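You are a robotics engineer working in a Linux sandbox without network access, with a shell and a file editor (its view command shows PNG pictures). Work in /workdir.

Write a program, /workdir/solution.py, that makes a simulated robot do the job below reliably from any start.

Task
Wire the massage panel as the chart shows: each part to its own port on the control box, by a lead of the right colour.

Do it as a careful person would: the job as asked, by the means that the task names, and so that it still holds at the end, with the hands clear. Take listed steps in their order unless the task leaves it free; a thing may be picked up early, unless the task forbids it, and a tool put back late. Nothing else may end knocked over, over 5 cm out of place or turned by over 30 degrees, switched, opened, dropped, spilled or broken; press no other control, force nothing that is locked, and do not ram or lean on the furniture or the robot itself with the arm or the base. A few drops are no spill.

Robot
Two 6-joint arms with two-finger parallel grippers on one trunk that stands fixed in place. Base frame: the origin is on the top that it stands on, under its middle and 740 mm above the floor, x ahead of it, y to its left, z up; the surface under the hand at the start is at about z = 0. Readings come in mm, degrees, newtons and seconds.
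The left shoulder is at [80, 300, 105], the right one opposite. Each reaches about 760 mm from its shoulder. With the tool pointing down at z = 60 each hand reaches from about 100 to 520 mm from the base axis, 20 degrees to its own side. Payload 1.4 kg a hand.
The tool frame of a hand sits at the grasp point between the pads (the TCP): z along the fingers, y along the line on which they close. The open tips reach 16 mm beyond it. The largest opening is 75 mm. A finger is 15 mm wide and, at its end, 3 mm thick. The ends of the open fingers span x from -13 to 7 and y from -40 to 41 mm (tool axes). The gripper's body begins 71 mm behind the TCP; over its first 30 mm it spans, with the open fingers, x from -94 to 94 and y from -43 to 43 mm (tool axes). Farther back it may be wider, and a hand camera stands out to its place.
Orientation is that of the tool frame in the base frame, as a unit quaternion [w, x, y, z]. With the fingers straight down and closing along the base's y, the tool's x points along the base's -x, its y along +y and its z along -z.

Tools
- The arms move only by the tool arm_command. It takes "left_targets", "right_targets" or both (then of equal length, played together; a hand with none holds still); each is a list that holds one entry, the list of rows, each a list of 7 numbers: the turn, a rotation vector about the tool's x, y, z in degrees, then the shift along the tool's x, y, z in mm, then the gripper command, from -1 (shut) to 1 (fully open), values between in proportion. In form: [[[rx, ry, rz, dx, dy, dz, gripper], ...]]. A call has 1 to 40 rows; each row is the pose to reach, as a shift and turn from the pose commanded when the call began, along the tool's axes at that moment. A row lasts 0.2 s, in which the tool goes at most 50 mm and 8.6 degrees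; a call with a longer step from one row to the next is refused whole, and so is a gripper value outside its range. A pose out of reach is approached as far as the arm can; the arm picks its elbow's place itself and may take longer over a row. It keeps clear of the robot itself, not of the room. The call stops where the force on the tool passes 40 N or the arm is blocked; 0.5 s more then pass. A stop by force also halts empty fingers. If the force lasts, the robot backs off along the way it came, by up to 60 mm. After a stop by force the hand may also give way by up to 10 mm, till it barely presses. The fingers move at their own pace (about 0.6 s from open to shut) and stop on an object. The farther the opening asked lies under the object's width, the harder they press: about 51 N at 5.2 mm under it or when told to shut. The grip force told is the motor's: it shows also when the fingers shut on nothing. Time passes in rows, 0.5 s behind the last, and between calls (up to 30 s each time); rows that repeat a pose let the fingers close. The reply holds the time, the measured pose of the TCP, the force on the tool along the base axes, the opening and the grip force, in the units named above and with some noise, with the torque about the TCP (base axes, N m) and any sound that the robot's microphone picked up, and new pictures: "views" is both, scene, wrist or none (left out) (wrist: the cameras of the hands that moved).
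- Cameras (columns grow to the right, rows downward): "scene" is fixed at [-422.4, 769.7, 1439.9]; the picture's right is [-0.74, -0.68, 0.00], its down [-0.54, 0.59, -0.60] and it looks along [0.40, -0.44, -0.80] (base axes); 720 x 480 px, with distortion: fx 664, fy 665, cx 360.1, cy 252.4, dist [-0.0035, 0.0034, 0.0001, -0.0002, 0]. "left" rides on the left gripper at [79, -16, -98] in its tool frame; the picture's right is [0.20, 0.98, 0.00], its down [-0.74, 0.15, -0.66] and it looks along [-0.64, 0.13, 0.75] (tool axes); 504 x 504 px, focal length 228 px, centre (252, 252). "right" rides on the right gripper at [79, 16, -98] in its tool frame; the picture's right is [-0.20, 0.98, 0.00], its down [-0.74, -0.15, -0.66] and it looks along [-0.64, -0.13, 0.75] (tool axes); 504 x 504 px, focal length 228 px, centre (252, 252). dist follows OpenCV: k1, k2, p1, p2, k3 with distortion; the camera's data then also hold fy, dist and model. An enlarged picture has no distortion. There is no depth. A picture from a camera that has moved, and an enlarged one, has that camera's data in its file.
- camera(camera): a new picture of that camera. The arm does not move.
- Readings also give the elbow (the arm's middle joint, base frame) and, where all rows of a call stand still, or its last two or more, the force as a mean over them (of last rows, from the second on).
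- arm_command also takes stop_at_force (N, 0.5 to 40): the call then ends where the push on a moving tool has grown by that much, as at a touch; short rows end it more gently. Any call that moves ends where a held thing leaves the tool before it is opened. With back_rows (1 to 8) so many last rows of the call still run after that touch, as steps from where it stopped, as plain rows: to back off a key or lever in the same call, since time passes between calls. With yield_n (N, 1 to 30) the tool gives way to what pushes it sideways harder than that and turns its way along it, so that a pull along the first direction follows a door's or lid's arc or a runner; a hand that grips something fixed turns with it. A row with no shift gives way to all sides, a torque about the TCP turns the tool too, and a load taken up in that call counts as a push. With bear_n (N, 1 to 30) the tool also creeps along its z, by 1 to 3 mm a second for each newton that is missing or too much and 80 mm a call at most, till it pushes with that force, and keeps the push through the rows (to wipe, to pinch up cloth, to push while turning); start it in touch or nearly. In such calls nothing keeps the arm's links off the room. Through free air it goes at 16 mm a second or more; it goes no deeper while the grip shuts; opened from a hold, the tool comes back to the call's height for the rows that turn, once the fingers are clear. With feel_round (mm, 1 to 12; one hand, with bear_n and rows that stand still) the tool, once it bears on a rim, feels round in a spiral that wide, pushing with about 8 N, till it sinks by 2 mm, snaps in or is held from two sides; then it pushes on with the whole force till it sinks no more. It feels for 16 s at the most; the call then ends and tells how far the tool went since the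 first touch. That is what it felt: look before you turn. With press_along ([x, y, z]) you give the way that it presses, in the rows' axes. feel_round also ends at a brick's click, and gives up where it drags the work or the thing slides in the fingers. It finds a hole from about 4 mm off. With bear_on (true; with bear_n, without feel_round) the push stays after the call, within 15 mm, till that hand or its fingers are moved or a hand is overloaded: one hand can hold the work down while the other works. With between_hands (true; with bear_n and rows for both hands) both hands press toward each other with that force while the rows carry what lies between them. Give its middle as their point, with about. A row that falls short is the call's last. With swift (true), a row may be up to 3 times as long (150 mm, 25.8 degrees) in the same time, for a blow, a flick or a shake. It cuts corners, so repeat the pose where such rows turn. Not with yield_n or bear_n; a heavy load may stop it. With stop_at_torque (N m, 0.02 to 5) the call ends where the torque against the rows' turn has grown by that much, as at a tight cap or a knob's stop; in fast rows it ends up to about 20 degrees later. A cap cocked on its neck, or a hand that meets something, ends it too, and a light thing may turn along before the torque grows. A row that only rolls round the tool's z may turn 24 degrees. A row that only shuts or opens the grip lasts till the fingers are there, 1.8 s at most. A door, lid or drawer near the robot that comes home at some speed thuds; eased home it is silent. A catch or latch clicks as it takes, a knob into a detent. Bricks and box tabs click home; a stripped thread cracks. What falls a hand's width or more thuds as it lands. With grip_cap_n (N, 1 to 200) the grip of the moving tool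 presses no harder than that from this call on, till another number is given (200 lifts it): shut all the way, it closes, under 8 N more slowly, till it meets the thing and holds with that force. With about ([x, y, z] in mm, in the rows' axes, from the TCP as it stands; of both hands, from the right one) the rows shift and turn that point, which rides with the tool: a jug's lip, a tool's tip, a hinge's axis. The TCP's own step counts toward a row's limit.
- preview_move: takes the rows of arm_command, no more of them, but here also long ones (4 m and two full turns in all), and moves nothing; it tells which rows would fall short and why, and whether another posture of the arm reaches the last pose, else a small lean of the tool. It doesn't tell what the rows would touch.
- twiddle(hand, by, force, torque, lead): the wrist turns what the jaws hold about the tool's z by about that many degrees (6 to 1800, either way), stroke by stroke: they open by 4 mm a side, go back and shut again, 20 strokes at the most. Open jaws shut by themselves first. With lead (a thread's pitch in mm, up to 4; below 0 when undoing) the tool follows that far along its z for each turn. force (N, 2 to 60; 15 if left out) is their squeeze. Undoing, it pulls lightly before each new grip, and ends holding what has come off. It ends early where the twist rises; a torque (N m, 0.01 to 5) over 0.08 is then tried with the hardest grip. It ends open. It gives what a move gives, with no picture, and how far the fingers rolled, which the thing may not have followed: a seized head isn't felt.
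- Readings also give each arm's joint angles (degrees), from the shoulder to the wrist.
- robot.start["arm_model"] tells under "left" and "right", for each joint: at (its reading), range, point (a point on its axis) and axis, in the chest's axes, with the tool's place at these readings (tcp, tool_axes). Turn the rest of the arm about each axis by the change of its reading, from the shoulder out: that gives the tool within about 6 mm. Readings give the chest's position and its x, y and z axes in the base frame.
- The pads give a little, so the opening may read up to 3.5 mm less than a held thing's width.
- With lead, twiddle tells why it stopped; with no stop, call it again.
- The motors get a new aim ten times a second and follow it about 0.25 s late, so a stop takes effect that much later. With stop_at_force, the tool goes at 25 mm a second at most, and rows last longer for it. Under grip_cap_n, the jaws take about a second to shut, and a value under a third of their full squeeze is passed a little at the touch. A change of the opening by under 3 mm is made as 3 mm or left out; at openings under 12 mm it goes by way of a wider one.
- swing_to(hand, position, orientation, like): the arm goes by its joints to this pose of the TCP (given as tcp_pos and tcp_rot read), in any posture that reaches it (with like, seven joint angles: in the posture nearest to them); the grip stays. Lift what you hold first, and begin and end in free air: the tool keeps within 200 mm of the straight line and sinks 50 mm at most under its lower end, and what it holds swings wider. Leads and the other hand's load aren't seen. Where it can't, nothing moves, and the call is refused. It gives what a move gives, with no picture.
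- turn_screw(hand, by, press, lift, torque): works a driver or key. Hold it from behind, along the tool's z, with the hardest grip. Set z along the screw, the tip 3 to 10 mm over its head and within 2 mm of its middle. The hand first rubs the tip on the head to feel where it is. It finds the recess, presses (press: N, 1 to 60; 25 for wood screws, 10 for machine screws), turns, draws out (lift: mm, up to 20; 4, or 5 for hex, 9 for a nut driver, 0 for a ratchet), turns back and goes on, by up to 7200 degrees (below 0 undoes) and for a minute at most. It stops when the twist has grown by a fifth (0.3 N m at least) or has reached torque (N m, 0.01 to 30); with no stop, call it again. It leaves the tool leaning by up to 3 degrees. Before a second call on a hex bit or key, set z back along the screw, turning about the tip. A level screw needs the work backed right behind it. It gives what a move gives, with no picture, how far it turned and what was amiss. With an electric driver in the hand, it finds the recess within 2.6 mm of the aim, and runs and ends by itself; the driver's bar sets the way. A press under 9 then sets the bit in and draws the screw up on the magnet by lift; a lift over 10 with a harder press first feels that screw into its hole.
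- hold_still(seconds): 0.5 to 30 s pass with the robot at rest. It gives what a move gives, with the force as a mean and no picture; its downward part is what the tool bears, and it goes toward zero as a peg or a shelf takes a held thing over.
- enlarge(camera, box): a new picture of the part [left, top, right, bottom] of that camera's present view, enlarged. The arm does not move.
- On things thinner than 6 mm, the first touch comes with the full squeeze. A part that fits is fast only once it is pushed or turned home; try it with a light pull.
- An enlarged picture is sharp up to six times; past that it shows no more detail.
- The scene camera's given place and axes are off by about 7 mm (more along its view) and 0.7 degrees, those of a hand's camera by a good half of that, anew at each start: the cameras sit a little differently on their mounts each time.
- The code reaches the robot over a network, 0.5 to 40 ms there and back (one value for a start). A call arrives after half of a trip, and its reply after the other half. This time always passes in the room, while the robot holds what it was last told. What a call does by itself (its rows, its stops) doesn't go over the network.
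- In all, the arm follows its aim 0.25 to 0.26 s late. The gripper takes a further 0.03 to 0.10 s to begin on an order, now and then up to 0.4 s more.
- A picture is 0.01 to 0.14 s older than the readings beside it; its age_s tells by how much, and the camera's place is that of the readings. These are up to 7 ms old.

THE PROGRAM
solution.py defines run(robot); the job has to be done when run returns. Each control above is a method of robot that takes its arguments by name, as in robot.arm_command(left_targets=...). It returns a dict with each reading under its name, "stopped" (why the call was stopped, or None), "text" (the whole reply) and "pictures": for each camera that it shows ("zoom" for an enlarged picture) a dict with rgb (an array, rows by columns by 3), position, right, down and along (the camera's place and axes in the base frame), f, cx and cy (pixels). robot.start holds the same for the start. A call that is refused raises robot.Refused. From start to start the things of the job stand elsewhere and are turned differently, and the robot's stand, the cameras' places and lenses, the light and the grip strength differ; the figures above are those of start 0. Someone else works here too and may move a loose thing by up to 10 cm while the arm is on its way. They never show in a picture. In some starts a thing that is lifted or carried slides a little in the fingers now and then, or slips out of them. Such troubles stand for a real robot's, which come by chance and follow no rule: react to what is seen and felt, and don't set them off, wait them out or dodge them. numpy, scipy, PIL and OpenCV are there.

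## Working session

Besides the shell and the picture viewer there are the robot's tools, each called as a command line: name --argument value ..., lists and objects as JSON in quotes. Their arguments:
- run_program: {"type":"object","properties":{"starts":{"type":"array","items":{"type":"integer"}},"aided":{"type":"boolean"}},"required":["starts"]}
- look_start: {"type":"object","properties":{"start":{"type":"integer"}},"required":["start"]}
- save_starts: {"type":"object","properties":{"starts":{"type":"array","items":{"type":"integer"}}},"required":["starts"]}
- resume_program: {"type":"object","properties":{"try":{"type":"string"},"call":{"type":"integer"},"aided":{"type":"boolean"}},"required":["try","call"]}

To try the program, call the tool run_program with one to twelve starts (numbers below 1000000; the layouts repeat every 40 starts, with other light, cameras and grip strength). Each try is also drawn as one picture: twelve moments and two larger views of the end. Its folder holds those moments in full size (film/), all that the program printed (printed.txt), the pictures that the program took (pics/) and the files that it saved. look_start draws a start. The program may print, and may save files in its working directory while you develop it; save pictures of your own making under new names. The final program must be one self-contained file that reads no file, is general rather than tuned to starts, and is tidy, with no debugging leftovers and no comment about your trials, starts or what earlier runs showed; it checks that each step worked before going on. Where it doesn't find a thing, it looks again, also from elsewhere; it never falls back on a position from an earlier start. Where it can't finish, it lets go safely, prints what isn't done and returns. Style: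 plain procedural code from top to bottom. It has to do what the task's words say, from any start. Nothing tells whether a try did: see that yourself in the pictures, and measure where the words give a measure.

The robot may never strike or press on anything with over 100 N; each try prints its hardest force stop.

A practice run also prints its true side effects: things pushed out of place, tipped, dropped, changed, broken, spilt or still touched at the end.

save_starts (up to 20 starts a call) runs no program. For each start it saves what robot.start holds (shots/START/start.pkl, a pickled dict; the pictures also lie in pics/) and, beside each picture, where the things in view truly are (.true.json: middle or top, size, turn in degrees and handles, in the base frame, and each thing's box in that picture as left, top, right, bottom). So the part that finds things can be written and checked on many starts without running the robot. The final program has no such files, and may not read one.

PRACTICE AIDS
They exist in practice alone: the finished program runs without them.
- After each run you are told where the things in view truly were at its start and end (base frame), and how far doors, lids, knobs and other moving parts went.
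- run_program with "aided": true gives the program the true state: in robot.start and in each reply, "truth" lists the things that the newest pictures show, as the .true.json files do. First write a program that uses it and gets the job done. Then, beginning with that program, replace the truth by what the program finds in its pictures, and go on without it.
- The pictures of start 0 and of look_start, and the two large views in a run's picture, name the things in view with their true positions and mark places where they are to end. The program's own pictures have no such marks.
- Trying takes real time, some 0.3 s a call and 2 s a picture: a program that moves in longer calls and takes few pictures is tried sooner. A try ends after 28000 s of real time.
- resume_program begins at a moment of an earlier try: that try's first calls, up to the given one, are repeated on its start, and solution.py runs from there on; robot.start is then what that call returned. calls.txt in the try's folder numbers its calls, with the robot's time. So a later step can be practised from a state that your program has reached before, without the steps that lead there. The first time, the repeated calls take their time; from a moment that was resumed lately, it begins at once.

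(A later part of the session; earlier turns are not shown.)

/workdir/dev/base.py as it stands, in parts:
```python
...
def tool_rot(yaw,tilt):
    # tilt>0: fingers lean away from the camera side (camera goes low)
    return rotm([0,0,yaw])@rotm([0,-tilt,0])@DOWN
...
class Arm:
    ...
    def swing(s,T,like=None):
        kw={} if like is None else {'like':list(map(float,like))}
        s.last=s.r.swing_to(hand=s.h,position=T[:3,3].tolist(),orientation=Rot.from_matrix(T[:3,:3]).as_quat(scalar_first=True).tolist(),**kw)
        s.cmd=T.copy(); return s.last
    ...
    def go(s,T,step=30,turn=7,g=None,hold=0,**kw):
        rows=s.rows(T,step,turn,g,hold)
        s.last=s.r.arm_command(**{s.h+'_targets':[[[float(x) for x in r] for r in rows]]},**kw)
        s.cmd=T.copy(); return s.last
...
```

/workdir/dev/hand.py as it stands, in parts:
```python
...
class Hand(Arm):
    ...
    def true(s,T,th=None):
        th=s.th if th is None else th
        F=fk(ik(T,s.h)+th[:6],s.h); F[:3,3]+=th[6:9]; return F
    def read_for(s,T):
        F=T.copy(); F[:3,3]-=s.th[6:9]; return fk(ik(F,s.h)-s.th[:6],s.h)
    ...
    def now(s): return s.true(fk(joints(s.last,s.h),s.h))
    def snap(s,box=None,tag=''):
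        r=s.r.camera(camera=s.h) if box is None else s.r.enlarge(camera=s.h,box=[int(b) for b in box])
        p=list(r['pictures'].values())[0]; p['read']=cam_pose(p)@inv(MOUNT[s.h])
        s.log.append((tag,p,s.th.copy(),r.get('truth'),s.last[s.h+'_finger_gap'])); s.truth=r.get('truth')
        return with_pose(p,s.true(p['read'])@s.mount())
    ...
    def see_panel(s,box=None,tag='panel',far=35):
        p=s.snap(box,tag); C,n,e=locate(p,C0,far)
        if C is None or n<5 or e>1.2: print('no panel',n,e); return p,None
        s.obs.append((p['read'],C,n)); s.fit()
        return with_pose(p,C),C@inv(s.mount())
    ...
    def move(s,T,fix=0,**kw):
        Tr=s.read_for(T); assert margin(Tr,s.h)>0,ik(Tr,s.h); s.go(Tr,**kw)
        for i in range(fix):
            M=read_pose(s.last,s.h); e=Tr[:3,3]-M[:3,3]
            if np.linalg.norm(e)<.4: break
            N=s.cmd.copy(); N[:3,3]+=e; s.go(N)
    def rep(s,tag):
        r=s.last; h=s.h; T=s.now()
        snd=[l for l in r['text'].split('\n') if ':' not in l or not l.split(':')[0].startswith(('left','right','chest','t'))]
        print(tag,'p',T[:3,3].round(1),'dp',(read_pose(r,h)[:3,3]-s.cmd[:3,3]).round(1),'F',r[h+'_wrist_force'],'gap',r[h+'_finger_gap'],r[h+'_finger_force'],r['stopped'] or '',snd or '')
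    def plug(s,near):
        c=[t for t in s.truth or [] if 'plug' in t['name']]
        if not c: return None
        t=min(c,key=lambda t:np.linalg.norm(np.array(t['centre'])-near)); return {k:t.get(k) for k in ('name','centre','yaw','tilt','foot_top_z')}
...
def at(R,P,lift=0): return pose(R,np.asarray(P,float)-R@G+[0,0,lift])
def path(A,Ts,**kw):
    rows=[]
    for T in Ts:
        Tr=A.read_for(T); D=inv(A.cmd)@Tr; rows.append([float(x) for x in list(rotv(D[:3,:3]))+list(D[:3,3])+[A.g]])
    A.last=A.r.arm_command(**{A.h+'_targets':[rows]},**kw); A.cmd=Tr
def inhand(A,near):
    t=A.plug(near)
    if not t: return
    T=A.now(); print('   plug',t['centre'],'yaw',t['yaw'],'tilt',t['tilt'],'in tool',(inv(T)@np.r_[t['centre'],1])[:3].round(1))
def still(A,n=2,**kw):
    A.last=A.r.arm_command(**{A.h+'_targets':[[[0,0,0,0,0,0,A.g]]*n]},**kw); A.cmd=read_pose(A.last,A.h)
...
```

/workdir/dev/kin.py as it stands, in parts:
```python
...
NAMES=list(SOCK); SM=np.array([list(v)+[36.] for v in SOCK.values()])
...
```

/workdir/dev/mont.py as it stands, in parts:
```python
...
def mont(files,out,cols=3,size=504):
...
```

```bash
cd /workdir; cat dev/hand.py; cat dev/show.py; cat dev/mont.py
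```

```text
MOUNT={'left':pose(rotm([-34.34,-27.972,74.704]),[78.55,-16.16,-97.73]),'right':pose(rotm([-29.496,-36.265,96.83]),[79.15,16.26,-96.73])}
PRI=np.array([.7,.4,.6,3,3,3, 12,8,6, .4,.4,.4, 4,4,4])
C0=np.array([384.,33,0])
class Hand(Arm):
    def __init__(s,robot,h):
        super().__init__(robot,h); s.th=np.zeros(15); s.obs=[]; s.tips=[]; s.log=[]
    def true(s,T,th=None):
        th=s.th if th is None else th
        F=fk(ik(T,s.h)+th[:6],s.h); F[:3,3]+=th[6:9]; return F
    def read_for(s,T):
        F=T.copy(); F[:3,3]-=s.th[6:9]; return fk(ik(F,s.h)-s.th[:6],s.h)
    def mount(s,th=None):
        th=s.th if th is None else th
        M=MOUNT[s.h]; return pose(rotm(th[9:12])@M[:3,:3],M[:3,3]+th[12:15])
    def now(s): return s.true(fk(joints(s.last,s.h),s.h))
    def snap(s,box=None,tag=''):
        r=s.r.camera(camera=s.h) if box is None else s.r.enlarge(camera=s.h,box=[int(b) for b in box])
        p=list(r['pictures'].values())[0]; p['read']=cam_pose(p)@inv(MOUNT[s.h])
        s.log.append((tag,p,s.th.copy(),r.get('truth'),s.last[s.h+'_finger_gap'])); s.truth=r.get('truth')
        return with_pose(p,s.true(p['read'])@s.mount())
    def fit(s):
        def f(th):
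            r=[th/PRI]; M=s.mount(th)
            for T,C,n in s.obs:
                E=inv(C)@s.true(T,th)@M; r.append((E@[0,0,150,1])[:3]/.6-np.array([0,0,250])); r.append(rotv(E[:3,:3])/(.2 if n>6 else .8))
            for P,ray in s.tips:
                d=(inv(M)@np.r_[P,1])[:3]; r.append((d[:2]/d[2]-ray)*130/.15)
            return np.concatenate(r)
        o=least_squares(f,s.th,loss='soft_l1'); s.th=o.x; return np.abs(o.fun[15:]).max()
    def see_panel(s,box=None,tag='panel',far=35):
        p=s.snap(box,tag); C,n,e=locate(p,C0,far)
        if C is None or n<5 or e>1.2: print('no panel',n,e); return p,None
        s.obs.append((p['read'],C,n)); s.fit()
        return with_pose(p,C),C@inv(s.mount())
    def see_tips(s):
        gap=s.last[s.h+'_finger_gap']; p=s.snap([168,150,336,318],'tips'); q=with_pose(p,s.mount())
        g=cv2.GaussianBlur(p['rgb'].max(2).astype('f4'),(0,0),1)
        for sg in (-1,1):
            P=np.array([7,sg*(gap/2+1.2),16]); u,v=proj(q,P); d=unit(proj(q,P)-proj(q,P-[0,0,10]))
            b=(proj(q,P+[0,sg*5,-45])).astype(int).clip(0,503); dark=g[b[1],b[0]]; light=np.median(g[int(v)-70:int(v)-40,max(0,int(u)-40):int(u)+40])
            m=cv2.morphologyEx((g<(dark+light)/2).astype('u1'),cv2.MORPH_OPEN,np.ones((3,3)))
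            n,lab=cv2.connectedComponents(m); ys,xs=np.nonzero(lab==lab[b[1],b[0]])
            Q=np.c_[xs,ys].astype(float); Q=Q[np.linalg.norm(Q-[u,v],axis=1)<70]
            t=Q@d; e=Q[t>t.max()-4].mean(0); e+=d*(t.max()-e@d)
            s.tips.append((P,(e-[p['cx'],p['cy']])/p['f']))
    def move(s,T,fix=0,**kw):
        Tr=s.read_for(T); assert margin(Tr,s.h)>0,ik(Tr,s.h); s.go(Tr,**kw)
        for i in range(fix):
            M=read_pose(s.last,s.h); e=Tr[:3,3]-M[:3,3]
            if np.linalg.norm(e)<.4: break
            N=s.cmd.copy(); N[:3,3]+=e; s.go(N)
    def rep(s,tag):
        r=s.last; h=s.h; T=s.now()
        snd=[l for l in r['text'].split('\n') if ':' not in l or not l.split(':')[0].startswith(('left','right','chest','t'))]
        print(tag,'p',T[:3,3].round(1),'dp',(read_pose(r,h)[:3,3]-s.cmd[:3,3]).round(1),'F',r[h+'_wrist_force'],'gap',r[h+'_finger_gap'],r[h+'_finger_force'],r['stopped'] or '',snd or '')
    def plug(s,near):
        c=[t for t in s.truth or [] if 'plug' in t['name']]
        if not c: return None
        t=min(c,key=lambda t:np.linalg.norm(np.array(t['centre'])-near)); return {k:t.get(k) for k in ('name','centre','yaw','tilt','foot_top_z')}
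def calibrate(A):
    sg=SIDE[A.h]
    A.swing(pose(tool_rot(-sg*90,0),(140,sg*130,90)))
    A.go(A.cmd,g=1); A.see_tips(); A.go(A.cmd,g=-.6); A.see_tips(); A.fit()
    for pos,yaw,tilt in (((330,33+sg*20,150),0,15),((370,33+sg*90,130),-sg*80,10),((340,33+sg*30,110),sg*25,20),((300,33+sg*100,120),-sg*45,35)):
        A.swing(pose(tool_rot(yaw,tilt),pos)); A.see_panel()
    print(A.h,A.th,A.fit())
def scene_zoom(robot,P,h=40):
    u,v=proj(robot.start['pictures']['scene'],P); return robot.enlarge(camera='scene',box=[int(u-h*1.5),int(v-h),int(u+h*1.5),int(v+h)])
G=np.array([-1,0,10.5])
def at(R,P,lift=0): return pose(R,np.asarray(P,float)-R@G+[0,0,lift])
def path(A,Ts,**kw):
    rows=[]
    for T in Ts:
        Tr=A.read_for(T); D=inv(A.cmd)@Tr; rows.append([float(x) for x in list(rotv(D[:3,:3]))+list(D[:3,3])+[A.g]])
    A.last=A.r.arm_command(**{A.h+'_targets':[rows]},**kw); A.cmd=Tr
def inhand(A,near):
    t=A.plug(near)
    if not t: return
    T=A.now(); print('   plug',t['centre'],'yaw',t['yaw'],'tilt',t['tilt'],'in tool',(inv(T)@np.r_[t['centre'],1])[:3].round(1))
def still(A,n=2,**kw):
    A.last=A.r.arm_command(**{A.h+'_targets':[[[0,0,0,0,0,0,A.g]]*n]},**kw); A.cmd=read_pose(A.last,A.h)
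KP=np.array([80,80,80,10,10,10.])
def jac(q,h,P):
    T,ps,ax=fk(q,h,True); return np.array([np.cross(a,P-p) for p,a in zip(ps,ax)]).T/1000
def pushed(A,T,P,F):
    # command that holds the tool at T while it pushes with F at the point P
    q=ik(T,A.h); return fk(q+np.degrees(jac(q,A.h,P).T@F/KP),A.h)
import sys,glob,cv2,numpy as np
sys.path.insert(0,'/workdir/dev')
from mont import mont
run=sys.argv[1]; cols=int(sys.argv[2]); size=int(sys.argv[3])
fs=sorted(f for f in glob.glob(f'/workdir/runs/{run}/pics/*.png') if '/000_' not in f)
sel=eval('fs'+sys.argv[4]) if len(sys.argv)>4 and sys.argv[4].startswith('[') else [f for f in fs if len(sys.argv)<5 or str(int(f.split('/')[-1].split('_')[0])) in sys.argv[4:]]
ims=[]
for f in sel:
    im=(255*(cv2.imread(f)/255.)**.75).astype('u1'); cv2.putText(im,f.split('/')[-1][:-4],(4,22),0,.8,(0,255,255),2); ims.append(im)
mont(ims,'/workdir/pics/m.png',cols,size)
import cv2,numpy as np,sys
def mont(files,out,cols=3,size=504):
    ims=[]
    for f in files:
        im=cv2.imread(f) if isinstance(f,str) else f
        s=size/max(im.shape[:2]); im=cv2.resize(im,None,fx=s,fy=s,interpolation=cv2.INTER_AREA if s<1 else cv2.INTER_CUBIC)
        c=np.zeros((size,size,3),np.uint8); c[:im.shape[0],:im.shape[1]]=im[:size,:size]
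        if isinstance(f,str): cv2.putText(c,f.split('/')[-1][:-4],(4,14),0,.5,(0,255,255),1)
        ims.append(c)
    while len(ims)%cols: ims.append(np.zeros_like(ims[0]))
    cv2.imwrite(out,np.vstack([np.hstack(ims[i:i+cols]) for i in range(0,len(ims),cols)]))
if __name__=='__main__':
    mont(sys.argv[3:],'/workdir/pics/m.png',int(sys.argv[1]),int(sys.argv[2]))
```

View /workdir/start0/pics/000_scene.png

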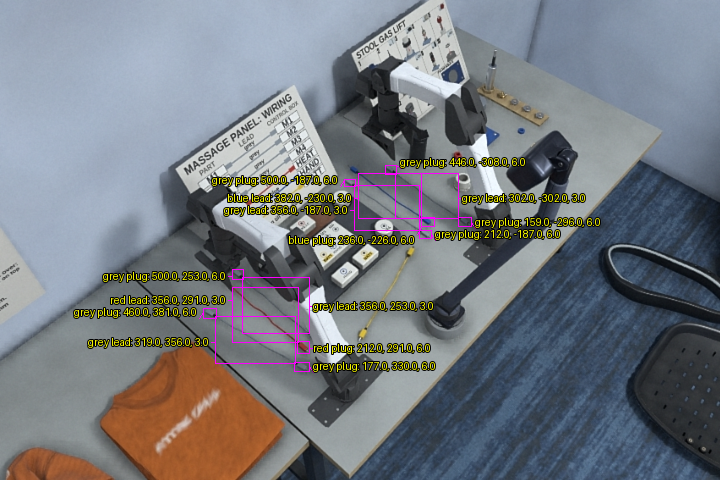

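```bash
cd /workdir; for f in e3 e4 e5 e6; do echo "#### $f"; cat dev/$f.py; done; ls runs/012_start14 runs/012_start14/pics runs/013_start14/pics runs/014_start14/pics
```

```text
#### e3
HANDPTS=np.array([[7,0,16],[-8,0,16],[-97,35,-48],[-97,-35,-48],[99,0,-113],[86,0,-97],[-100,0,-190],[0,0,-200.]])
def run(robot):
    log=[]; rng=np.random.default_rng(int(robot.start['left_tcp_pos'][2]*10))
    def shot(a,cam,box=None,tag=''):
        r=robot.camera(camera=cam) if box is None else robot.enlarge(camera=cam,box=[int(b) for b in box])
        p=list(r['pictures'].values())[0]
        log.append((tag,cam,p,{k:v for k,v in a.last.items() if k not in('pictures',)},a.cmd.copy(),r.get('truth')))
    for h in ('left','right'):
        A=Arm(robot,h); s=SIDE[h]
        A.swing(pose(tool_rot(0,0),(400,s*300,130)))
        for g in (1,0,-.7,-1):
            A.go(A.cmd,g=g); shot(A,h,[126,126,378,378],'fing')
        n=0
        while n<26:
            pos=np.array([rng.uniform(230,490),s*rng.uniform(-60,230)+33,rng.uniform(80,150)])
            T=pose(tool_rot(-s*35+rng.uniform(-110,110),rng.uniform(-40,45)),pos)
            P=HANDPTS@T[:3,:3].T+pos
            if margin(T,h)<3 or P[:,2].min()<62 or (P[:,0]-.2*P[:,2]).max()>500: continue
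            Cm=T@np.array([79,0,-98,1.]); al=T[:3,:3]@[-.64,0,.75]
            d=SM+[383,33,0]-Cm[:3]; d/=np.linalg.norm(d,axis=1)[:,None]
            if ((d@al>.75)&(d@T[:3,0]>-.6)).sum()<6: continue
            try:
                A.swing(pose(T[:3,:3],pos+[0,0,0]))if False else None
                mid=pose(Rot.from_matrix([A.cmd[:3,:3],T[:3,:3]]).mean().as_matrix(),(A.cmd[:3,3]+pos)/2+[0,0,0])
                U=T.copy(); U[2,3]+=35
                if margin(U,h)<1: continue
                A.swing(U)
            except robot.Refused as e: print(e); continue
            A.go(T); n+=1
            shot(A,h,None,'cal')
            A.go(U)
        A.swing(pose(tool_rot(0,0),(330,s*300,150)))
    A=Arm(robot,'left'); A.g=1
    for pos,yaw in (((290,100,90),0),((270,-100,90),-70)):
        try: A.swing(pose(tool_rot(yaw,0),pos)); shot(A,'left',None,'look')
        except robot.Refused as e: print(e)
    A.swing(pose(tool_rot(0,0),(330,300,150)))
    pickle.dump(log,open('log.pkl','wb'))
#### e4
def run(robot):
    A=Hand(robot,'left'); calibrate(A)
    rear=np.array([225.,253,6])
    R=tool_rot(0,-20)
    grip=rear+[-7,0,0]
    A.swing(A.read_for(at(R,grip,60))); A.go(A.cmd,g=-.3)
    A.move(at(R,grip,15)); A.move(at(R,grip,2),fix=2); A.rep('down'); A.snap([189,160,315,286],'down')
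    A.go(A.cmd,g=-1,grip_cap_n=200,hold=2); A.rep('shut')
    for c in (20,10,6,200,8):
        A.go(A.cmd,g=-1,grip_cap_n=c,hold=2); A.rep('cap%d'%c)
    A.move(at(R,grip,60)); A.snap([189,160,315,286],'lift'); inhand(A,rear+[0,0,60])
    # friction arc on the table, pin toward -y
    tip=np.array([215,130,2.5]); L=24.
    R=tool_rot(0,48); f=rz(0)@[-1,0,0]
    arc=lambda phi,L: at(R,tip-f*L*np.cos(np.radians(phi))+[0,0,L*np.sin(np.radians(phi))])
    A.move(arc(68,70)); A.move(arc(68,L+4),fix=1); A.rep('near'); A.snap([189,160,315,286],'near'); inhand(A,tip)
    A.move(arc(68,L-3),step=3); A.rep('press')
    for a,b in ((68,85),(85,100),(100,118)):
        path(A,[arc(p,L-3) for p in np.linspace(a,b,5)[1:]]); A.rep('arc'); A.snap([189,160,315,286],'arc'); inhand(A,tip)
    scene_zoom(robot,tip)
    A.move(arc(100,70)); A.snap([189,160,315,286],'up'); inhand(A,tip+[0,0,50])
    pickle.dump((A.log,A.th,A.obs,A.tips),open('log.pkl','wb'))
#### e5
def run(robot):
    A=Hand(robot,'left'); A.g=-1
    A.th,A.obs,A.tips=pickle.load(open('/workdir/dev/st14.pkl','rb'))
    robot.start['pictures'].update(robot.camera(camera='scene')['pictures'])
    L=26.; R=tool_rot(85,25); f=rz(85)@[-1,0,0]
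    tip=np.array([385,33+183+2.5,3.0])
    arc=lambda phi,L,d=0: at(R,tip+f*d-f*L*np.cos(np.radians(phi))+[0,0,L*np.sin(np.radians(phi))])
    A.swing(A.read_for(arc(45,90))); A.move(arc(45,L,-8),fix=1)
    A.move(arc(45,L,3),step=3); A.rep('press')
    path(A,[arc(p,L,min(14,4+(p-45)*.5)) for p in np.linspace(45,92,14)[1:]]); A.rep('arc'); A.snap([189,160,315,286],'arc'); inhand(A,tip)
    for d in (18,22):
        A.move(arc(92,L,d),step=2); A.rep('arc'); A.snap([189,160,315,286],'arc'); inhand(A,tip)
    A.go(A.cmd,g=-1,grip_cap_n=200,hold=1); A.rep('firm')
    A.move(arc(80,L,-5)); A.move(arc(90,80)); A.rep('up'); A.snap([189,160,315,286],'up'); inhand(A,tip+[0,0,50])
    scene_zoom(robot,tip+[0,0,50],60)
    pickle.dump((A.log,A.th,A.obs,A.tips),open('log.pkl','wb'))
#### e6
def run(robot):
    A=Hand(robot,'left'); A.g=-1
    A.th,A.obs,A.tips=pickle.load(open('/workdir/dev/st14.pkl','rb'))
    robot.start['pictures'].update(robot.camera(camera='scene')['pictures'])
    d=np.array([np.sin(np.radians(24.5)),0,np.cos(np.radians(24.5))]); tipT=np.array([-2.6,0.,17.8])+21*d
    R=tool_rot(0,24.5); S=SM[NAMES.index('pM3')]+C0
    over=lambda z,dx=0,dy=0: pose(R,S+[dx,dy,z]-R@tipT)
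    A.swing(A.read_for(over(30))); A.move(over(3),fix=2); A.rep('over')
    still(A,bear_n=28,feel_round=3,press_along=d.tolist()); A.rep('feel'); print('   tip',(A.now()@np.r_[tipT,1])[:3]-S)
    A.snap([189,160,315,286],'in'); inhand(A,S+[0,0,20])
    A.go(A.cmd,g=-.4,hold=1); A.rep('open'); A.snap([189,160,315,286],'in'); inhand(A,S+[0,0,20])
    A.move(over(40)); A.snap(None,'away'); inhand(A,S+[0,0,20])
    scene_zoom(robot,S+[50,0,20],70)
runs/012_start14:
calls.txt
film
film.png
log.pkl
pics
printed.txt
solution.py

runs/012_start14/pics:
033_scene.json
033_scene.png
040_zoom.json
040_zoom.png
042_zoom.json
042_zoom.png
044_zoom.json
044_zoom.png
048_zoom.json
048_zoom.png
049_zoom.json
049_zoom.png

runs/013_start14/pics:
051_zoom.json
051_zoom.png
052_scene.json
052_scene.png
057_left.json
057_left.png
058_zoom.json
058_zoom.png
059_zoom.json
059_zoom.png
061_zoom.json
061_zoom.png
064_zoom.json
064_zoom.png
066_zoom.json
066_zoom.png
068_zoom.json
068_zoom.png
070_zoom.json
070_zoom.png
072_zoom.json
072_zoom.png
075_zoom.json
075_zoom.png
078_zoom.json
078_zoom.png
080_left.json
080_left.png
081_zoom.json
081_zoom.png

runs/014_start14/pics:
052_zoom.json
052_zoom.png
053_scene.json
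053_scene.png
059_zoom.json
059_zoom.png
061_zoom.json
061_zoom.png
063_left.json
063_left.png
064_zoom.json
064_zoom.png
```

```bash
cd /workdir; python3 - <<'E'
import json,glob
for n in (0,1,2,3,4,5,14,19,23):
    s=set()
    for f in glob.glob(f'shots/{n}/pics/*.true.json'):
        d=json.load(open(f))
        d=d if isinstance(d,list) else d.get('things',d)
        for t in d:
            if 'plug' in t['name']: s.add((t['name'][:4],tuple(int(x) for x in t['centre']),int(t.get('yaw',0))))
    print(n,sorted(s))
E
```

```text
0 [('blue', (236, -226, 6), -92), ('grey', (159, -296, 6), -92), ('grey', (177, 330, 6), -80), ('grey', (212, -187, 6), -90), ('grey', (446, -308, 6), -92), ('grey', (460, 381, 6), -80), ('grey', (500, -187, 6), -90), ('grey', (500, 253, 6), -90), ('red ', (212, 291, 6), -90), ('red ', (500, 291, 6), -90)]
1 [('grey', (212, 253, 6), -90), ('grey', (223, -255, 6), -110), ('grey', (295, 341, 6), -88), ('grey', (493, -354, 6), -110), ('grey', (500, -187, 6), -90), ('grey', (500, 253, 6), -90), ('grey', (582, 351, 6), -88), ('red ', (194, 292, 6), -91), ('red ', (482, 288, 6), -91)]
2 [('blue', (540, -189, 6), -87), ('grey', (205, -258, 6), -89), ('grey', (205, 378, 6), -91), ('grey', (248, 288, 6), -90), ('grey', (492, 373, 6), -91), ('grey', (493, -254, 6), -89), ('grey', (535, -152, 6), -90), ('grey', (535, 288, 6), -90), ('red ', (248, 326, 6), -90), ('red ', (535, 326, 6), -90)]
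3 [('blue', (245, -261, 6), -90), ('grey', (230, -301, 6), -92), ('grey', (248, -223, 6), -90), ('grey', (300, 356, 6), -103), ('grey', (517, -313, 6), -92), ('grey', (535, -223, 6), -90), ('grey', (535, 217, 6), -90), ('grey', (580, 291, 6), -103), ('red ', (248, 256, 6), -90), ('red ', (535, 256, 6), -90)]
4 [('blue', (221, -234, 6), -88), ('grey', (193, -271, 6), -89), ('grey', (212, 253, 6), -90), ('grey', (292, 356, 6), -89), ('grey', (481, -267, 6), -89), ('grey', (500, -187, 6), -90), ('grey', (500, 253, 6), -90), ('grey', (579, 352, 6), -85), ('red ', (183, 292, 6), -76), ('red ', (462, 361, 6), -73)]
5 [('grey', (166, -294, 6), -86), ('grey', (212, -187, 6), -90), ('grey', (212, 253, 6), -90), ('grey', (214, 352, 6), -98), ('grey', (453, -276, 6), -85), ('grey', (500, -187, 6), -90), ('grey', (500, 253, 6), -90), ('grey', (500, 329, 6), -88), ('red ', (189, 271, 6), -73), ('red ', (457, 370, 6), -79)]
14 [('grey', (180, -254, 6), -99), ('grey', (212, -187, 6), -90), ('grey', (212, 253, 6), -90), ('grey', (235, 387, 6), -95), ('grey', (464, -301, 6), -99), ('grey', (500, -187, 6), -90), ('grey', (500, 253, 6), -90), ('grey', (521, 359, 6), -95), ('red ', (212, 291, 6), -90), ('red ', (500, 291, 6), -90)]
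19 [('grey', (212, 606, 6), -90), ('grey', (221, 159, 6), -88), ('grey', (236, 688, 6), -95), ('grey', (293, 41, 6), -79), ('grey', (500, 606, 6), -90), ('grey', (508, 168, 6), -88), ('grey', (522, 663, 6), -95), ('grey', (575, 98, 6), -79), ('red ', (212, 644, 6), -90), ('red ', (500, 644, 6), -90)]
23 [('grey', (123, 62, 6), -92), ('grey', (154, 722, 6), -97), ('grey', (212, 166, 6), -90), ('grey', (212, 606, 6), -90), ('grey', (410, 54, 6), -92), ('grey', (439, 688, 6), -97), ('grey', (500, 166, 6), -90), ('grey', (500, 606, 6), -90), ('red ', (200, 650, 6), -89), ('red ', (488, 653, 6), -89)]
```

```bash
cd /workdir; cat runs/010_start14/printed.txt | cut -c1-200 | head -40; cat runs/012_start14/printed.txt | cut -c1-200 | head -20; python3 - <<'E'
import sys; sys.path.insert(0,'dev')
from mont import mont
mont(['runs/012_start14/pics/040_zoom.png','runs/012_start14/pics/048_zoom.png','runs/014_start14/pics/059_zoom.png','runs/014_start14/pics/061_zoom.png','runs/014_start14/pics/063_left.png','runs/014_start14/pics/064_zoom.png'],'pics/m.png',3,450)
E
```

```text
left [-0.09  0.04  0.21 -1.5   0.4  -2.34 -3.71  1.54  1.61 -0.14  0.11  0.61 -0.74  0.28  7.  ] 54.785932104726186
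down p [220.4 253.   18.4] dp [-0.8  0.5  1. ] F [-0.8, 0.3, 2.7] gap 26.3 0.1  
shut p [220.  253.6  18.4] dp [-1.1  1.1  1.1] F [1.0, 0.6, 0.1] gap 11.1 52.6  
cap20 p [219.5 254.3  18.2] dp [-1.2  1.3  1. ] F [1.4, -0.5, 2.4] gap 11.5 22.3  
cap10 p [220.  253.9  18.3] dp [-1.1  1.2  1. ] F [-0.6, -0.6, 1.4] gap 11.5 11.8  
cap6 p [219.6 254.2  18.3] dp [-1.1  1.6  1. ] F [1.9, -1.1, 2.3] gap 11.8 5.7  
cap200 p [220.  253.8  18.3] dp [-1.1  1.   1. ] F [0.1, -0.3, 2.1] gap 11.1 53.0  
cap8 p [219.5 254.   18.3] dp [-1.1  1.3  1. ] F [1.7, -0.5, 1.0] gap 11.5 11.5  
   plug [212.0, 253.0, 62.0] yaw -90.0 tilt 90 in tool [ 3.2 -0.7 14.8]
near p [217.7 129.8  34.4] dp [-0.9  0.3  0.1] F [0.0, 0.1, 0.1] gap 11.5 11.8  
   plug [223.0, 130.0, 20.0] yaw -90.0 tilt 23 in tool [ 7.1  0.3 13.5]
press p [217.3 129.7  32.3] dp [ 2.8 -0.1  3.9] F [-0.7, 0.8, 5.5] gap 11.5 10.1  
arc p [212.2 129.7  32.4] dp [ 3.5 -0.5  2.8] F [1.8, 1.6, 1.4] gap 11.5 9.8  
   plug [218.0, 131.0, 19.0] yaw -90.0 tilt 25 in tool [ 6.4  1.3 13.1]
arc p [207.7 129.9  32.5] dp [ 4.3 -0.4  2.9] F [1.3, -0.5, 2.6] gap 11.5 10.2  
   plug [214.0, 131.0, 19.0] yaw -90.0 tilt 24 in tool [ 6.2  1.2 13.5]
arc p [202.8 129.4  32.4] dp [ 6.1 -0.7  5. ] F [2.9, 0.6, 2.3] gap 11.5 9.9  
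   plug [209.0, 131.0, 19.0] yaw -90.0 tilt 24 in tool [ 6.3  1.7 13.3]
   plug [201.0, 132.0, 64.0] yaw -90.0 tilt 26 in tool [ 7.   0.7 12.7]
press p [385.8 229.4  30.3] dp [0.1 0.9 0.1] F [-1.1, 1.5, 0.2] gap 11.5 11.1  
arc p [383.7 210.6  40.7] dp [ 0.5 12.2  3. ] F [0.0, 4.2, 2.1] gap 11.8 9.7  
   plug [384.0, 222.0, 26.0] yaw -5.0 tilt 11 in tool [-3.   0.7 18.4]
arc p [383.3 206.8  41.2] dp [ 0.5 12.8  3.2] F [-0.2, 3.8, 1.3] gap 11.8 10.1  
   plug [383.0, 219.0, 27.0] yaw -5.0 tilt 4 in tool [-3.9  1.4 18.3]
arc p [382.7 204.   41.3] dp [ 0.1 13.3  3.2] F [0.8, 3.7, -0.2] gap 11.8 10.1  
   plug [383.0, 217.0, 27.0] yaw -5.0 tilt 3 in tool [-4.6  0.9 18.8]
firm p [382.8 203.4  41. ] dp [ 0.  12.9  3. ] F [1.4, 3.7, 1.6] gap 11.1 52.8  
up p [385.3 214.   91. ] dp [ 0.5  0.6 -0.6] F [0.7, 0.5, -1.0] gap 11.1 53.1  
   plug [385.0, 224.0, 76.0] yaw -5.0 tilt 1 in tool [-2.6  1.1 17.8]
```

View /workdir/pics/m.png

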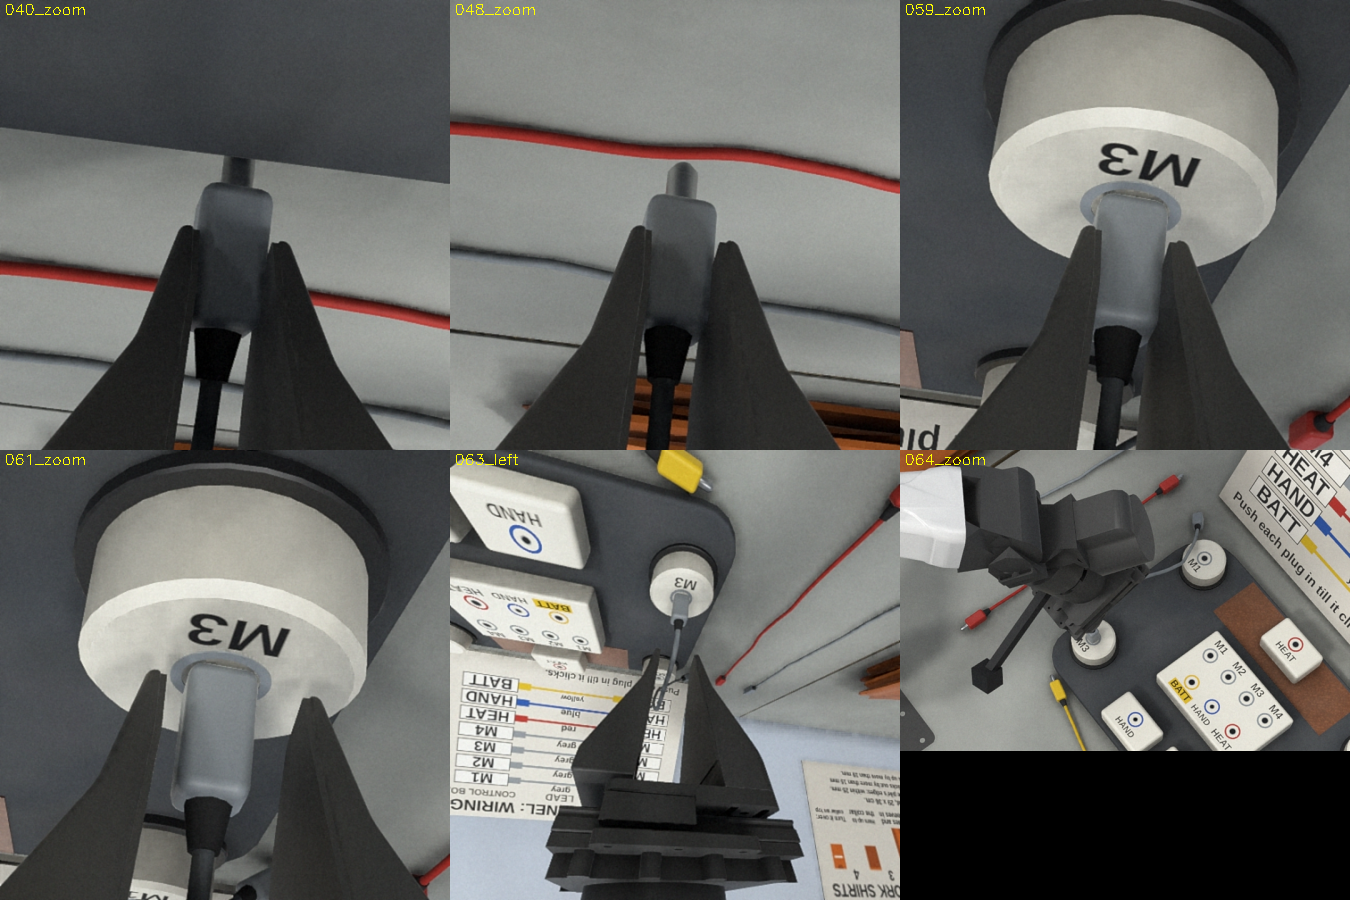

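```bash
cd /workdir; cat > dev/e8.py <<'E'
def run(robot):
    A=Hand(robot,'left'); A.g=-1
    A.th,A.obs,A.tips=pickle.load(open('/workdir/dev/st14.pkl','rb'))
    robot.start['pictures'].update(robot.camera(camera='scene')['pictures'])
    Z=[189,160,315,286]
    tilt=25; R=tool_rot(0,tilt); f=np.array([-1.,0,0]); S=SM[NAMES.index('pM3')]+[381,33,0]
    A.swing(A.read_for(at(R,S+[20,0,50]))); A.move(at(R,S+[20,0,32]),fix=1); A.see_panel(); A.snap(Z,'over')
    t=A.plug(S); T=A.now(); print(t)
    phi=90-t['tilt']; d=f*np.cos(np.radians(phi))-np.array([0,0,np.sin(np.radians(phi))])
    ball=np.array(t['centre'])+18.3*d; Gw=(T@np.r_[G,1])[:3]; v=ball-Gw; print('ball-G',v,np.linalg.norm(v))
    L=np.hypot(v[0],v[2]); p0=np.degrees(np.arctan2(-v[2],v@f)); print(L,p0)
    arc=lambda p,L,d=0,dz=0: at(R,S+[0,-v[1],0]+f*d-f*L*np.cos(np.radians(p))+[0,0,L*np.sin(np.radians(p))+dz])
    A.move(arc(p0,L,0,6),fix=2); A.snap(Z,'near'); inhand(A,S)
    A.move(arc(p0,L,0,-3),step=3); A.rep('press'); A.snap(Z,'press'); inhand(A,S)
    for a,b in ((p0,60),(60,75),(75,90)):
        path(A,[arc(p,L,min(12,(p-p0)*.6),-3-(p-p0)*.08) for p in np.linspace(a,b,5)[1:]]); A.rep('arc'); A.snap(Z,'arc'); inhand(A,S)
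    A.move(arc(90,L,16,-7),step=2); A.rep('more'); A.snap(Z,'arc'); inhand(A,S)
    A.move(arc(90,L,0,-7),step=3); A.rep('back'); A.snap(Z,'arc'); inhand(A,S)
    A.go(A.cmd,g=-1,grip_cap_n=200,hold=1); A.rep('firm')
    d=R.T@[0,0,-1]
    still(A,bear_n=28,press_along=d.tolist(),feel_round=3); A.rep('feel'); A.snap(Z,'in'); inhand(A,S)
    pickle.dump((A.log,A.th,A.obs,A.tips),open('log.pkl','wb'))
E
sed -i 's/C0=np.array(\[384.,33,0\])/C0=np.array([384.,33,0])/' dev/hand.py; cd dev; cat base.py kin.py hand.py e8.py > ../solution.py
```

```text
(no output)
```

resume_program --try "runs/010_start14" --call 27 --aided true

```text
start 14: the program ran to its end; ended at 54 s after 25 calls; force stops 0; side effects: lead motor a a is still touched; picture: runs/016_start14/film.png
truly, at the start (base frame, mm): grey lead middle [356.0, 253.0, 3.0]; grey plug middle [212.0, 253.0, 6.0], turned -90.0 degrees; grey plug middle [500.0, 253.0, 6.0], turned -90.0 degrees; grey lead middle [356.0, -187.0, 3.0]; grey plug middle [212.0, -187.0, 6.0], turned -90.0 degrees; grey plug middle [500.0, -187.0, 6.0], turned -90.0 degrees; grey lead middle [378.0, 373.0, 3.0]; grey plug middle [235.0, 387.0, 6.0], turned -95.0 degrees; grey plug middle [521.0, 359.0, 6.0], turned -95.0 degrees; grey lead middle [322.0, -277.0, 3.0]; grey plug middle [180.0, -254.0, 6.0], turned -99.0 degrees; grey plug middle [464.0, -301.0, 6.0], turned -99.0 degrees; red lead middle [356.0, 291.0, 3.0]; red plug middle [212.0, 291.0, 6.0], turned -90.0 degrees; red plug middle [500.0, 291.0, 6.0], turned -90.0 degrees; blue lead middle [356.0, -225.0, 3.0]
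truly, at the end (base frame, mm): grey lead middle [420.0, 201.0, 46.0]; grey plug middle [294.0, 178.0, 50.0], turned -90.0 degrees; grey plug middle [545.0, 254.0, 7.0], turned -60.0 degrees; grey lead middle [356.0, -187.0, 3.0]; grey plug middle [212.0, -187.0, 6.0], turned -90.0 degrees; grey plug middle [500.0, -187.0, 6.0], turned -90.0 degrees; grey lead middle [378.0, 373.0, 3.0]; grey plug middle [521.0, 359.0, 6.0], turned -95.0 degrees; grey lead middle [322.0, -277.0, 3.0]; grey plug middle [180.0, -254.0, 6.0], turned -99.0 degrees; grey plug middle [464.0, -301.0, 6.0], turned -99.0 degrees; red lead middle [356.0, 291.0, 3.0]; red plug middle [212.0, 291.0, 6.0], turned -90.0 degrees; red plug middle [500.0, 291.0, 6.0], turned -90.0 degrees; blue lead middle [356.0, -225.0, 3.0]; blue plug middle [210.0, -225.0, 6.0], turned -90.0 degrees
{'name': 'grey plug', 'centre': [314.0, 178.0, 63.0], 'yaw': -90.0, 'tilt': 46, 'foot_top_z': [44.0, 81.0]}
ball-G [-20.14   0.09 -17.57] 26.73079423242984
26.730646697104543 41.102992779276455
   plug [315.0, 178.0, 54.0] yaw -90.0 tilt 46 in tool [ 6.7  0.2 12.6]
press p [316.6 177.8  61.2] dp [ 0.4 -0.2  1.5] F [0.1, 1.0, 5.0] gap 11.5 10.1  
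   plug [315.0, 178.0, 48.0] yaw -90.0 tilt 50 in tool [ 7.   0.2 11.2]
arc p [299.3 178.5  64. ] dp [1.7 0.6 0.6] F [0.5, -0.6, -0.8] gap 11.5 10.1  
   plug [298.0, 179.0, 51.0] yaw -89.0 tilt 50 in tool [ 6.7  0.5 11.2]
arc p [291.  177.8  65. ] dp [ 0.2 -0.1 -0.2] F [0.3, 0.0, -0.4] gap 11.5 10.0  
   plug [289.0, 178.0, 51.0] yaw -90.0 tilt 50 in tool [ 7.7  0.2 11.8]
arc p [284.3 177.3  64.9] dp [ 0.6 -0.3 -0.1] F [0.9, 0.2, 0.1] gap 11.5 9.8  
   plug [283.0, 178.0, 51.0] yaw -90.0 tilt 50 in tool [ 7.1  0.7 12. ]
more p [280.7 177.5  64.9] dp [ 0.7 -0.4  0.3] F [0.6, 0.8, -0.2] gap 11.5 9.8  
   plug [279.0, 178.0, 51.0] yaw -90.0 tilt 50 in tool [ 7.5  0.6 11.9]
back p [294.9 178.5  64. ] dp [-1.1  0.6 -0.8] F [-1.6, -0.2, -0.9] gap 11.5 9.8  
   plug [293.0, 178.0, 50.0] yaw -90.0 tilt 51 in tool [ 7.6 -0.5 11.9]
firm p [295.1 178.   64.5] dp [-0.5  0.4 -0.3] F [-1.0, -0.6, 0.5] gap 11.1 53.5  
feel p [295.3 178.9  63.4] dp [0. 0. 0.] F [-2.5, -0.7, 10.4] gap 11.1 52.5  
   plug [294.0, 178.0, 50.0] yaw -90.0 tilt 50 in tool [ 7.1 -0.8 11.4]
```

```bash
cd /workdir; python3 dev/show.py 016_start14 4 330 "[2:10]"
```

```text
(no output)
```

View /workdir/pics/m.png

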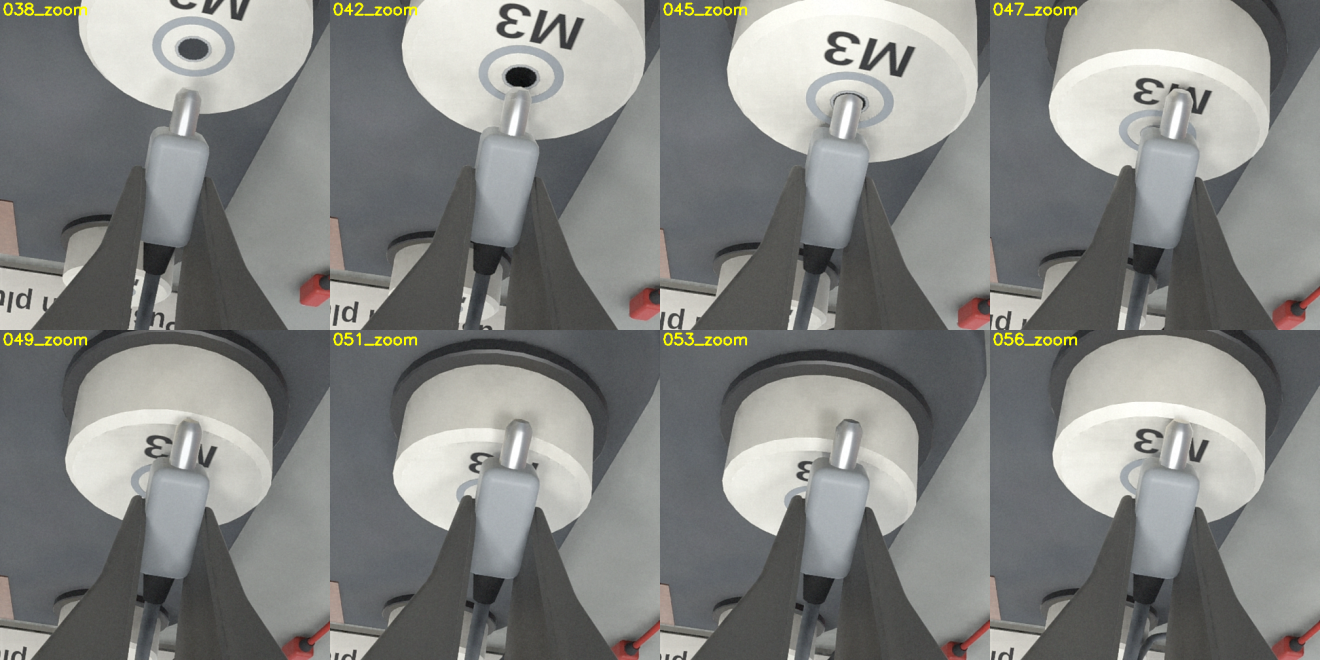

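```bash
cd /workdir; cat > dev/e8.py <<'E'
def run(robot):
    A=Hand(robot,'left'); A.g=-1
    A.th,A.obs,A.tips=pickle.load(open('/workdir/dev/st14.pkl','rb'))
    Z=[189,160,315,286]
    tilt=32; R=tool_rot(0,tilt); f=np.array([-1.,0,0]); S=SM[NAMES.index('pM3')]+[381,33,0]
    A.swing(A.read_for(at(R,S+[20,0,50]))); A.move(at(R,S+[20,0,32]),fix=1); A.see_panel(); A.snap(Z,'over')
    t=A.plug(S); T=A.now(); print(t)
    phi=90-t['tilt']; d=f*np.cos(np.radians(phi))-np.array([0,0,np.sin(np.radians(phi))])
    ball=np.array(t['centre'])+18.3*d; Gw=(T@np.r_[G,1])[:3]; v=ball-Gw; print('ball-G',v,np.linalg.norm(v))
    P=lambda d,dz: at(R,S-v+f*d+[0,0,dz])
    A.move(P(0,6),fix=2)
    A.move(P(0,-1),step=3); A.rep('press'); A.snap(Z,'press'); inhand(A,S)
    A.go(A.cmd,g=-1,grip_cap_n=4,hold=2); A.rep('cap')
    for d,dz in ((6,-2),(12,-2),(18,-2),(24,-3),(30,-4)):
        A.move(P(d,dz),step=2); A.rep('push'); A.snap(Z,'push'); inhand(A,S)
    A.go(A.cmd,g=-1,grip_cap_n=200,hold=1); A.rep('firm')
    A.move(P(abs(v[0]),-4),step=3); A.rep('back'); A.snap(Z,'arc'); inhand(A,S)
    d=R.T@[0,0,-1]
    still(A,bear_n=28,press_along=d.tolist(),feel_round=3); A.rep('feel'); A.snap(Z,'in'); inhand(A,S)
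E
cd dev; cat base.py kin.py hand.py e8.py > ../solution.py
```

```text
(no output)
```

resume_program --try "runs/010_start14" --call 27 --aided true

```text
start 14: the program ran to its end; ended at 54 s after 25 calls; force stops 0; side effects: lead motor a a is still touched; picture: runs/017_start14/film.png
truly, at the start (base frame, mm): grey lead middle [356.0, 253.0, 3.0]; grey plug middle [212.0, 253.0, 6.0], turned -90.0 degrees; grey plug middle [500.0, 253.0, 6.0], turned -90.0 degrees; grey lead middle [356.0, -187.0, 3.0]; grey plug middle [212.0, -187.0, 6.0], turned -90.0 degrees; grey plug middle [500.0, -187.0, 6.0], turned -90.0 degrees; grey lead middle [378.0, 373.0, 3.0]; grey plug middle [235.0, 387.0, 6.0], turned -95.0 degrees; grey plug middle [521.0, 359.0, 6.0], turned -95.0 degrees; grey lead middle [322.0, -277.0, 3.0]; grey plug middle [180.0, -254.0, 6.0], turned -99.0 degrees; grey plug middle [464.0, -301.0, 6.0], turned -99.0 degrees; red lead middle [356.0, 291.0, 3.0]; red plug middle [212.0, 291.0, 6.0], turned -90.0 degrees; red plug middle [500.0, 291.0, 6.0], turned -90.0 degrees; blue lead middle [356.0, -225.0, 3.0]
truly, at the end (base frame, mm): grey lead middle [419.0, 205.0, 56.0]; grey plug middle [299.0, 177.0, 53.0], turned -90.0 degrees; grey plug middle [544.0, 252.0, 9.0], turned -68.0 degrees; grey lead middle [356.0, -187.0, 3.0]; grey plug middle [212.0, -187.0, 6.0], turned -90.0 degrees; grey plug middle [500.0, -187.0, 6.0], turned -90.0 degrees; grey lead middle [378.0, 373.0, 3.0]; grey plug middle [521.0, 359.0, 6.0], turned -95.0 degrees; grey lead middle [322.0, -277.0, 3.0]; grey plug middle [180.0, -254.0, 6.0], turned -99.0 degrees; grey plug middle [464.0, -301.0, 6.0], turned -99.0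 degrees; red lead middle [356.0, 291.0, 3.0]; red plug middle [212.0, 291.0, 6.0], turned -90.0 degrees; red plug middle [500.0, 291.0, 6.0], turned -90.0 degrees; blue lead middle [356.0, -225.0, 3.0]; blue plug middle [210.0, -225.0, 6.0], turned -90.0 degrees
{'name': 'grey plug', 'centre': [314.0, 177.0, 62.0], 'yaw': -90.0, 'tilt': 39, 'foot_top_z': [42.0, 82.0]}
ball-G [-17.79  -0.79 -19.73] 26.583511720314316
press p [312.3 178.7  64.4] dp [ 0.1 -0.1  1.3] F [-0.8, -0.4, 3.7] gap 11.5 11.3  
   plug [313.0, 178.0, 51.0] yaw -90.0 tilt 40 in tool [ 6.5 -0.7 11.8]
cap p [312.3 178.7  64.4] dp [-0.  -0.3  1.3] F [-1.0, -0.8, 2.4] gap 11.8 6.3  
push p [311.2 177.5  64.1] dp [ 4.7 -1.4  1.9] F [1.1, 0.1, 1.3] gap 11.8 6.1  
   plug [312.0, 178.0, 50.0] yaw -90.0 tilt 40 in tool [ 7.   0.6 12.2]
push p [308.5 177.1  65.7] dp [ 8.1 -1.8  3.1] F [2.9, 0.5, 0.5] gap 11.8 6.1  
   plug [311.0, 178.0, 52.0] yaw -89.0 tilt 37 in tool [ 5.6  0.9 12.8]
push p [303.5 177.1  66.5] dp [ 9.2 -1.9  4.8] F [2.7, 0.1, 2.3] gap 11.8 6.2  
   plug [306.0, 178.0, 53.0] yaw -89.0 tilt 37 in tool [ 5.5  1.  12.6]
push p [299.4 176.7  66.8] dp [10.5 -2.2  5.5] F [2.0, -0.5, 4.7] gap 11.8 5.8  
   plug [302.0, 178.0, 53.0] yaw -89.0 tilt 36 in tool [ 5.7  1.5 12.9]
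push p [295.1 176.1  66.4] dp [13.  -2.7  6.4] F [2.9, -0.5, 3.2] gap 11.8 5.6  
   plug [298.0, 177.0, 53.0] yaw -89.0 tilt 36 in tool [ 5.3  1.  12.6]
firm p [295.1 176.2  66.5] dp [12.9 -2.8  6.3] F [1.5, 1.2, 4.0] gap 11.1 52.6  
back p [297.7 177.8  65.2] dp [ 3.  -1.1  5.2] F [-5.8, 0.5, 15.4] gap 11.1 52.9  
   plug [299.0, 177.0, 53.0] yaw -90.0 tilt 38 in tool [ 5.6 -0.7 10.9]
feel p [297.1 177.6  66.1] dp [0. 0. 0.] F [0.0, -1.3, 7.1] gap 11.1 53.4  
   plug [299.0, 177.0, 53.0] yaw -90.0 tilt 37 in tool [ 5.8 -0.3 11.9]
```

```bash
cd /workdir; python3 dev/show.py 017_start14 4 300 "[2:10]"
```

```text
(no output)
```

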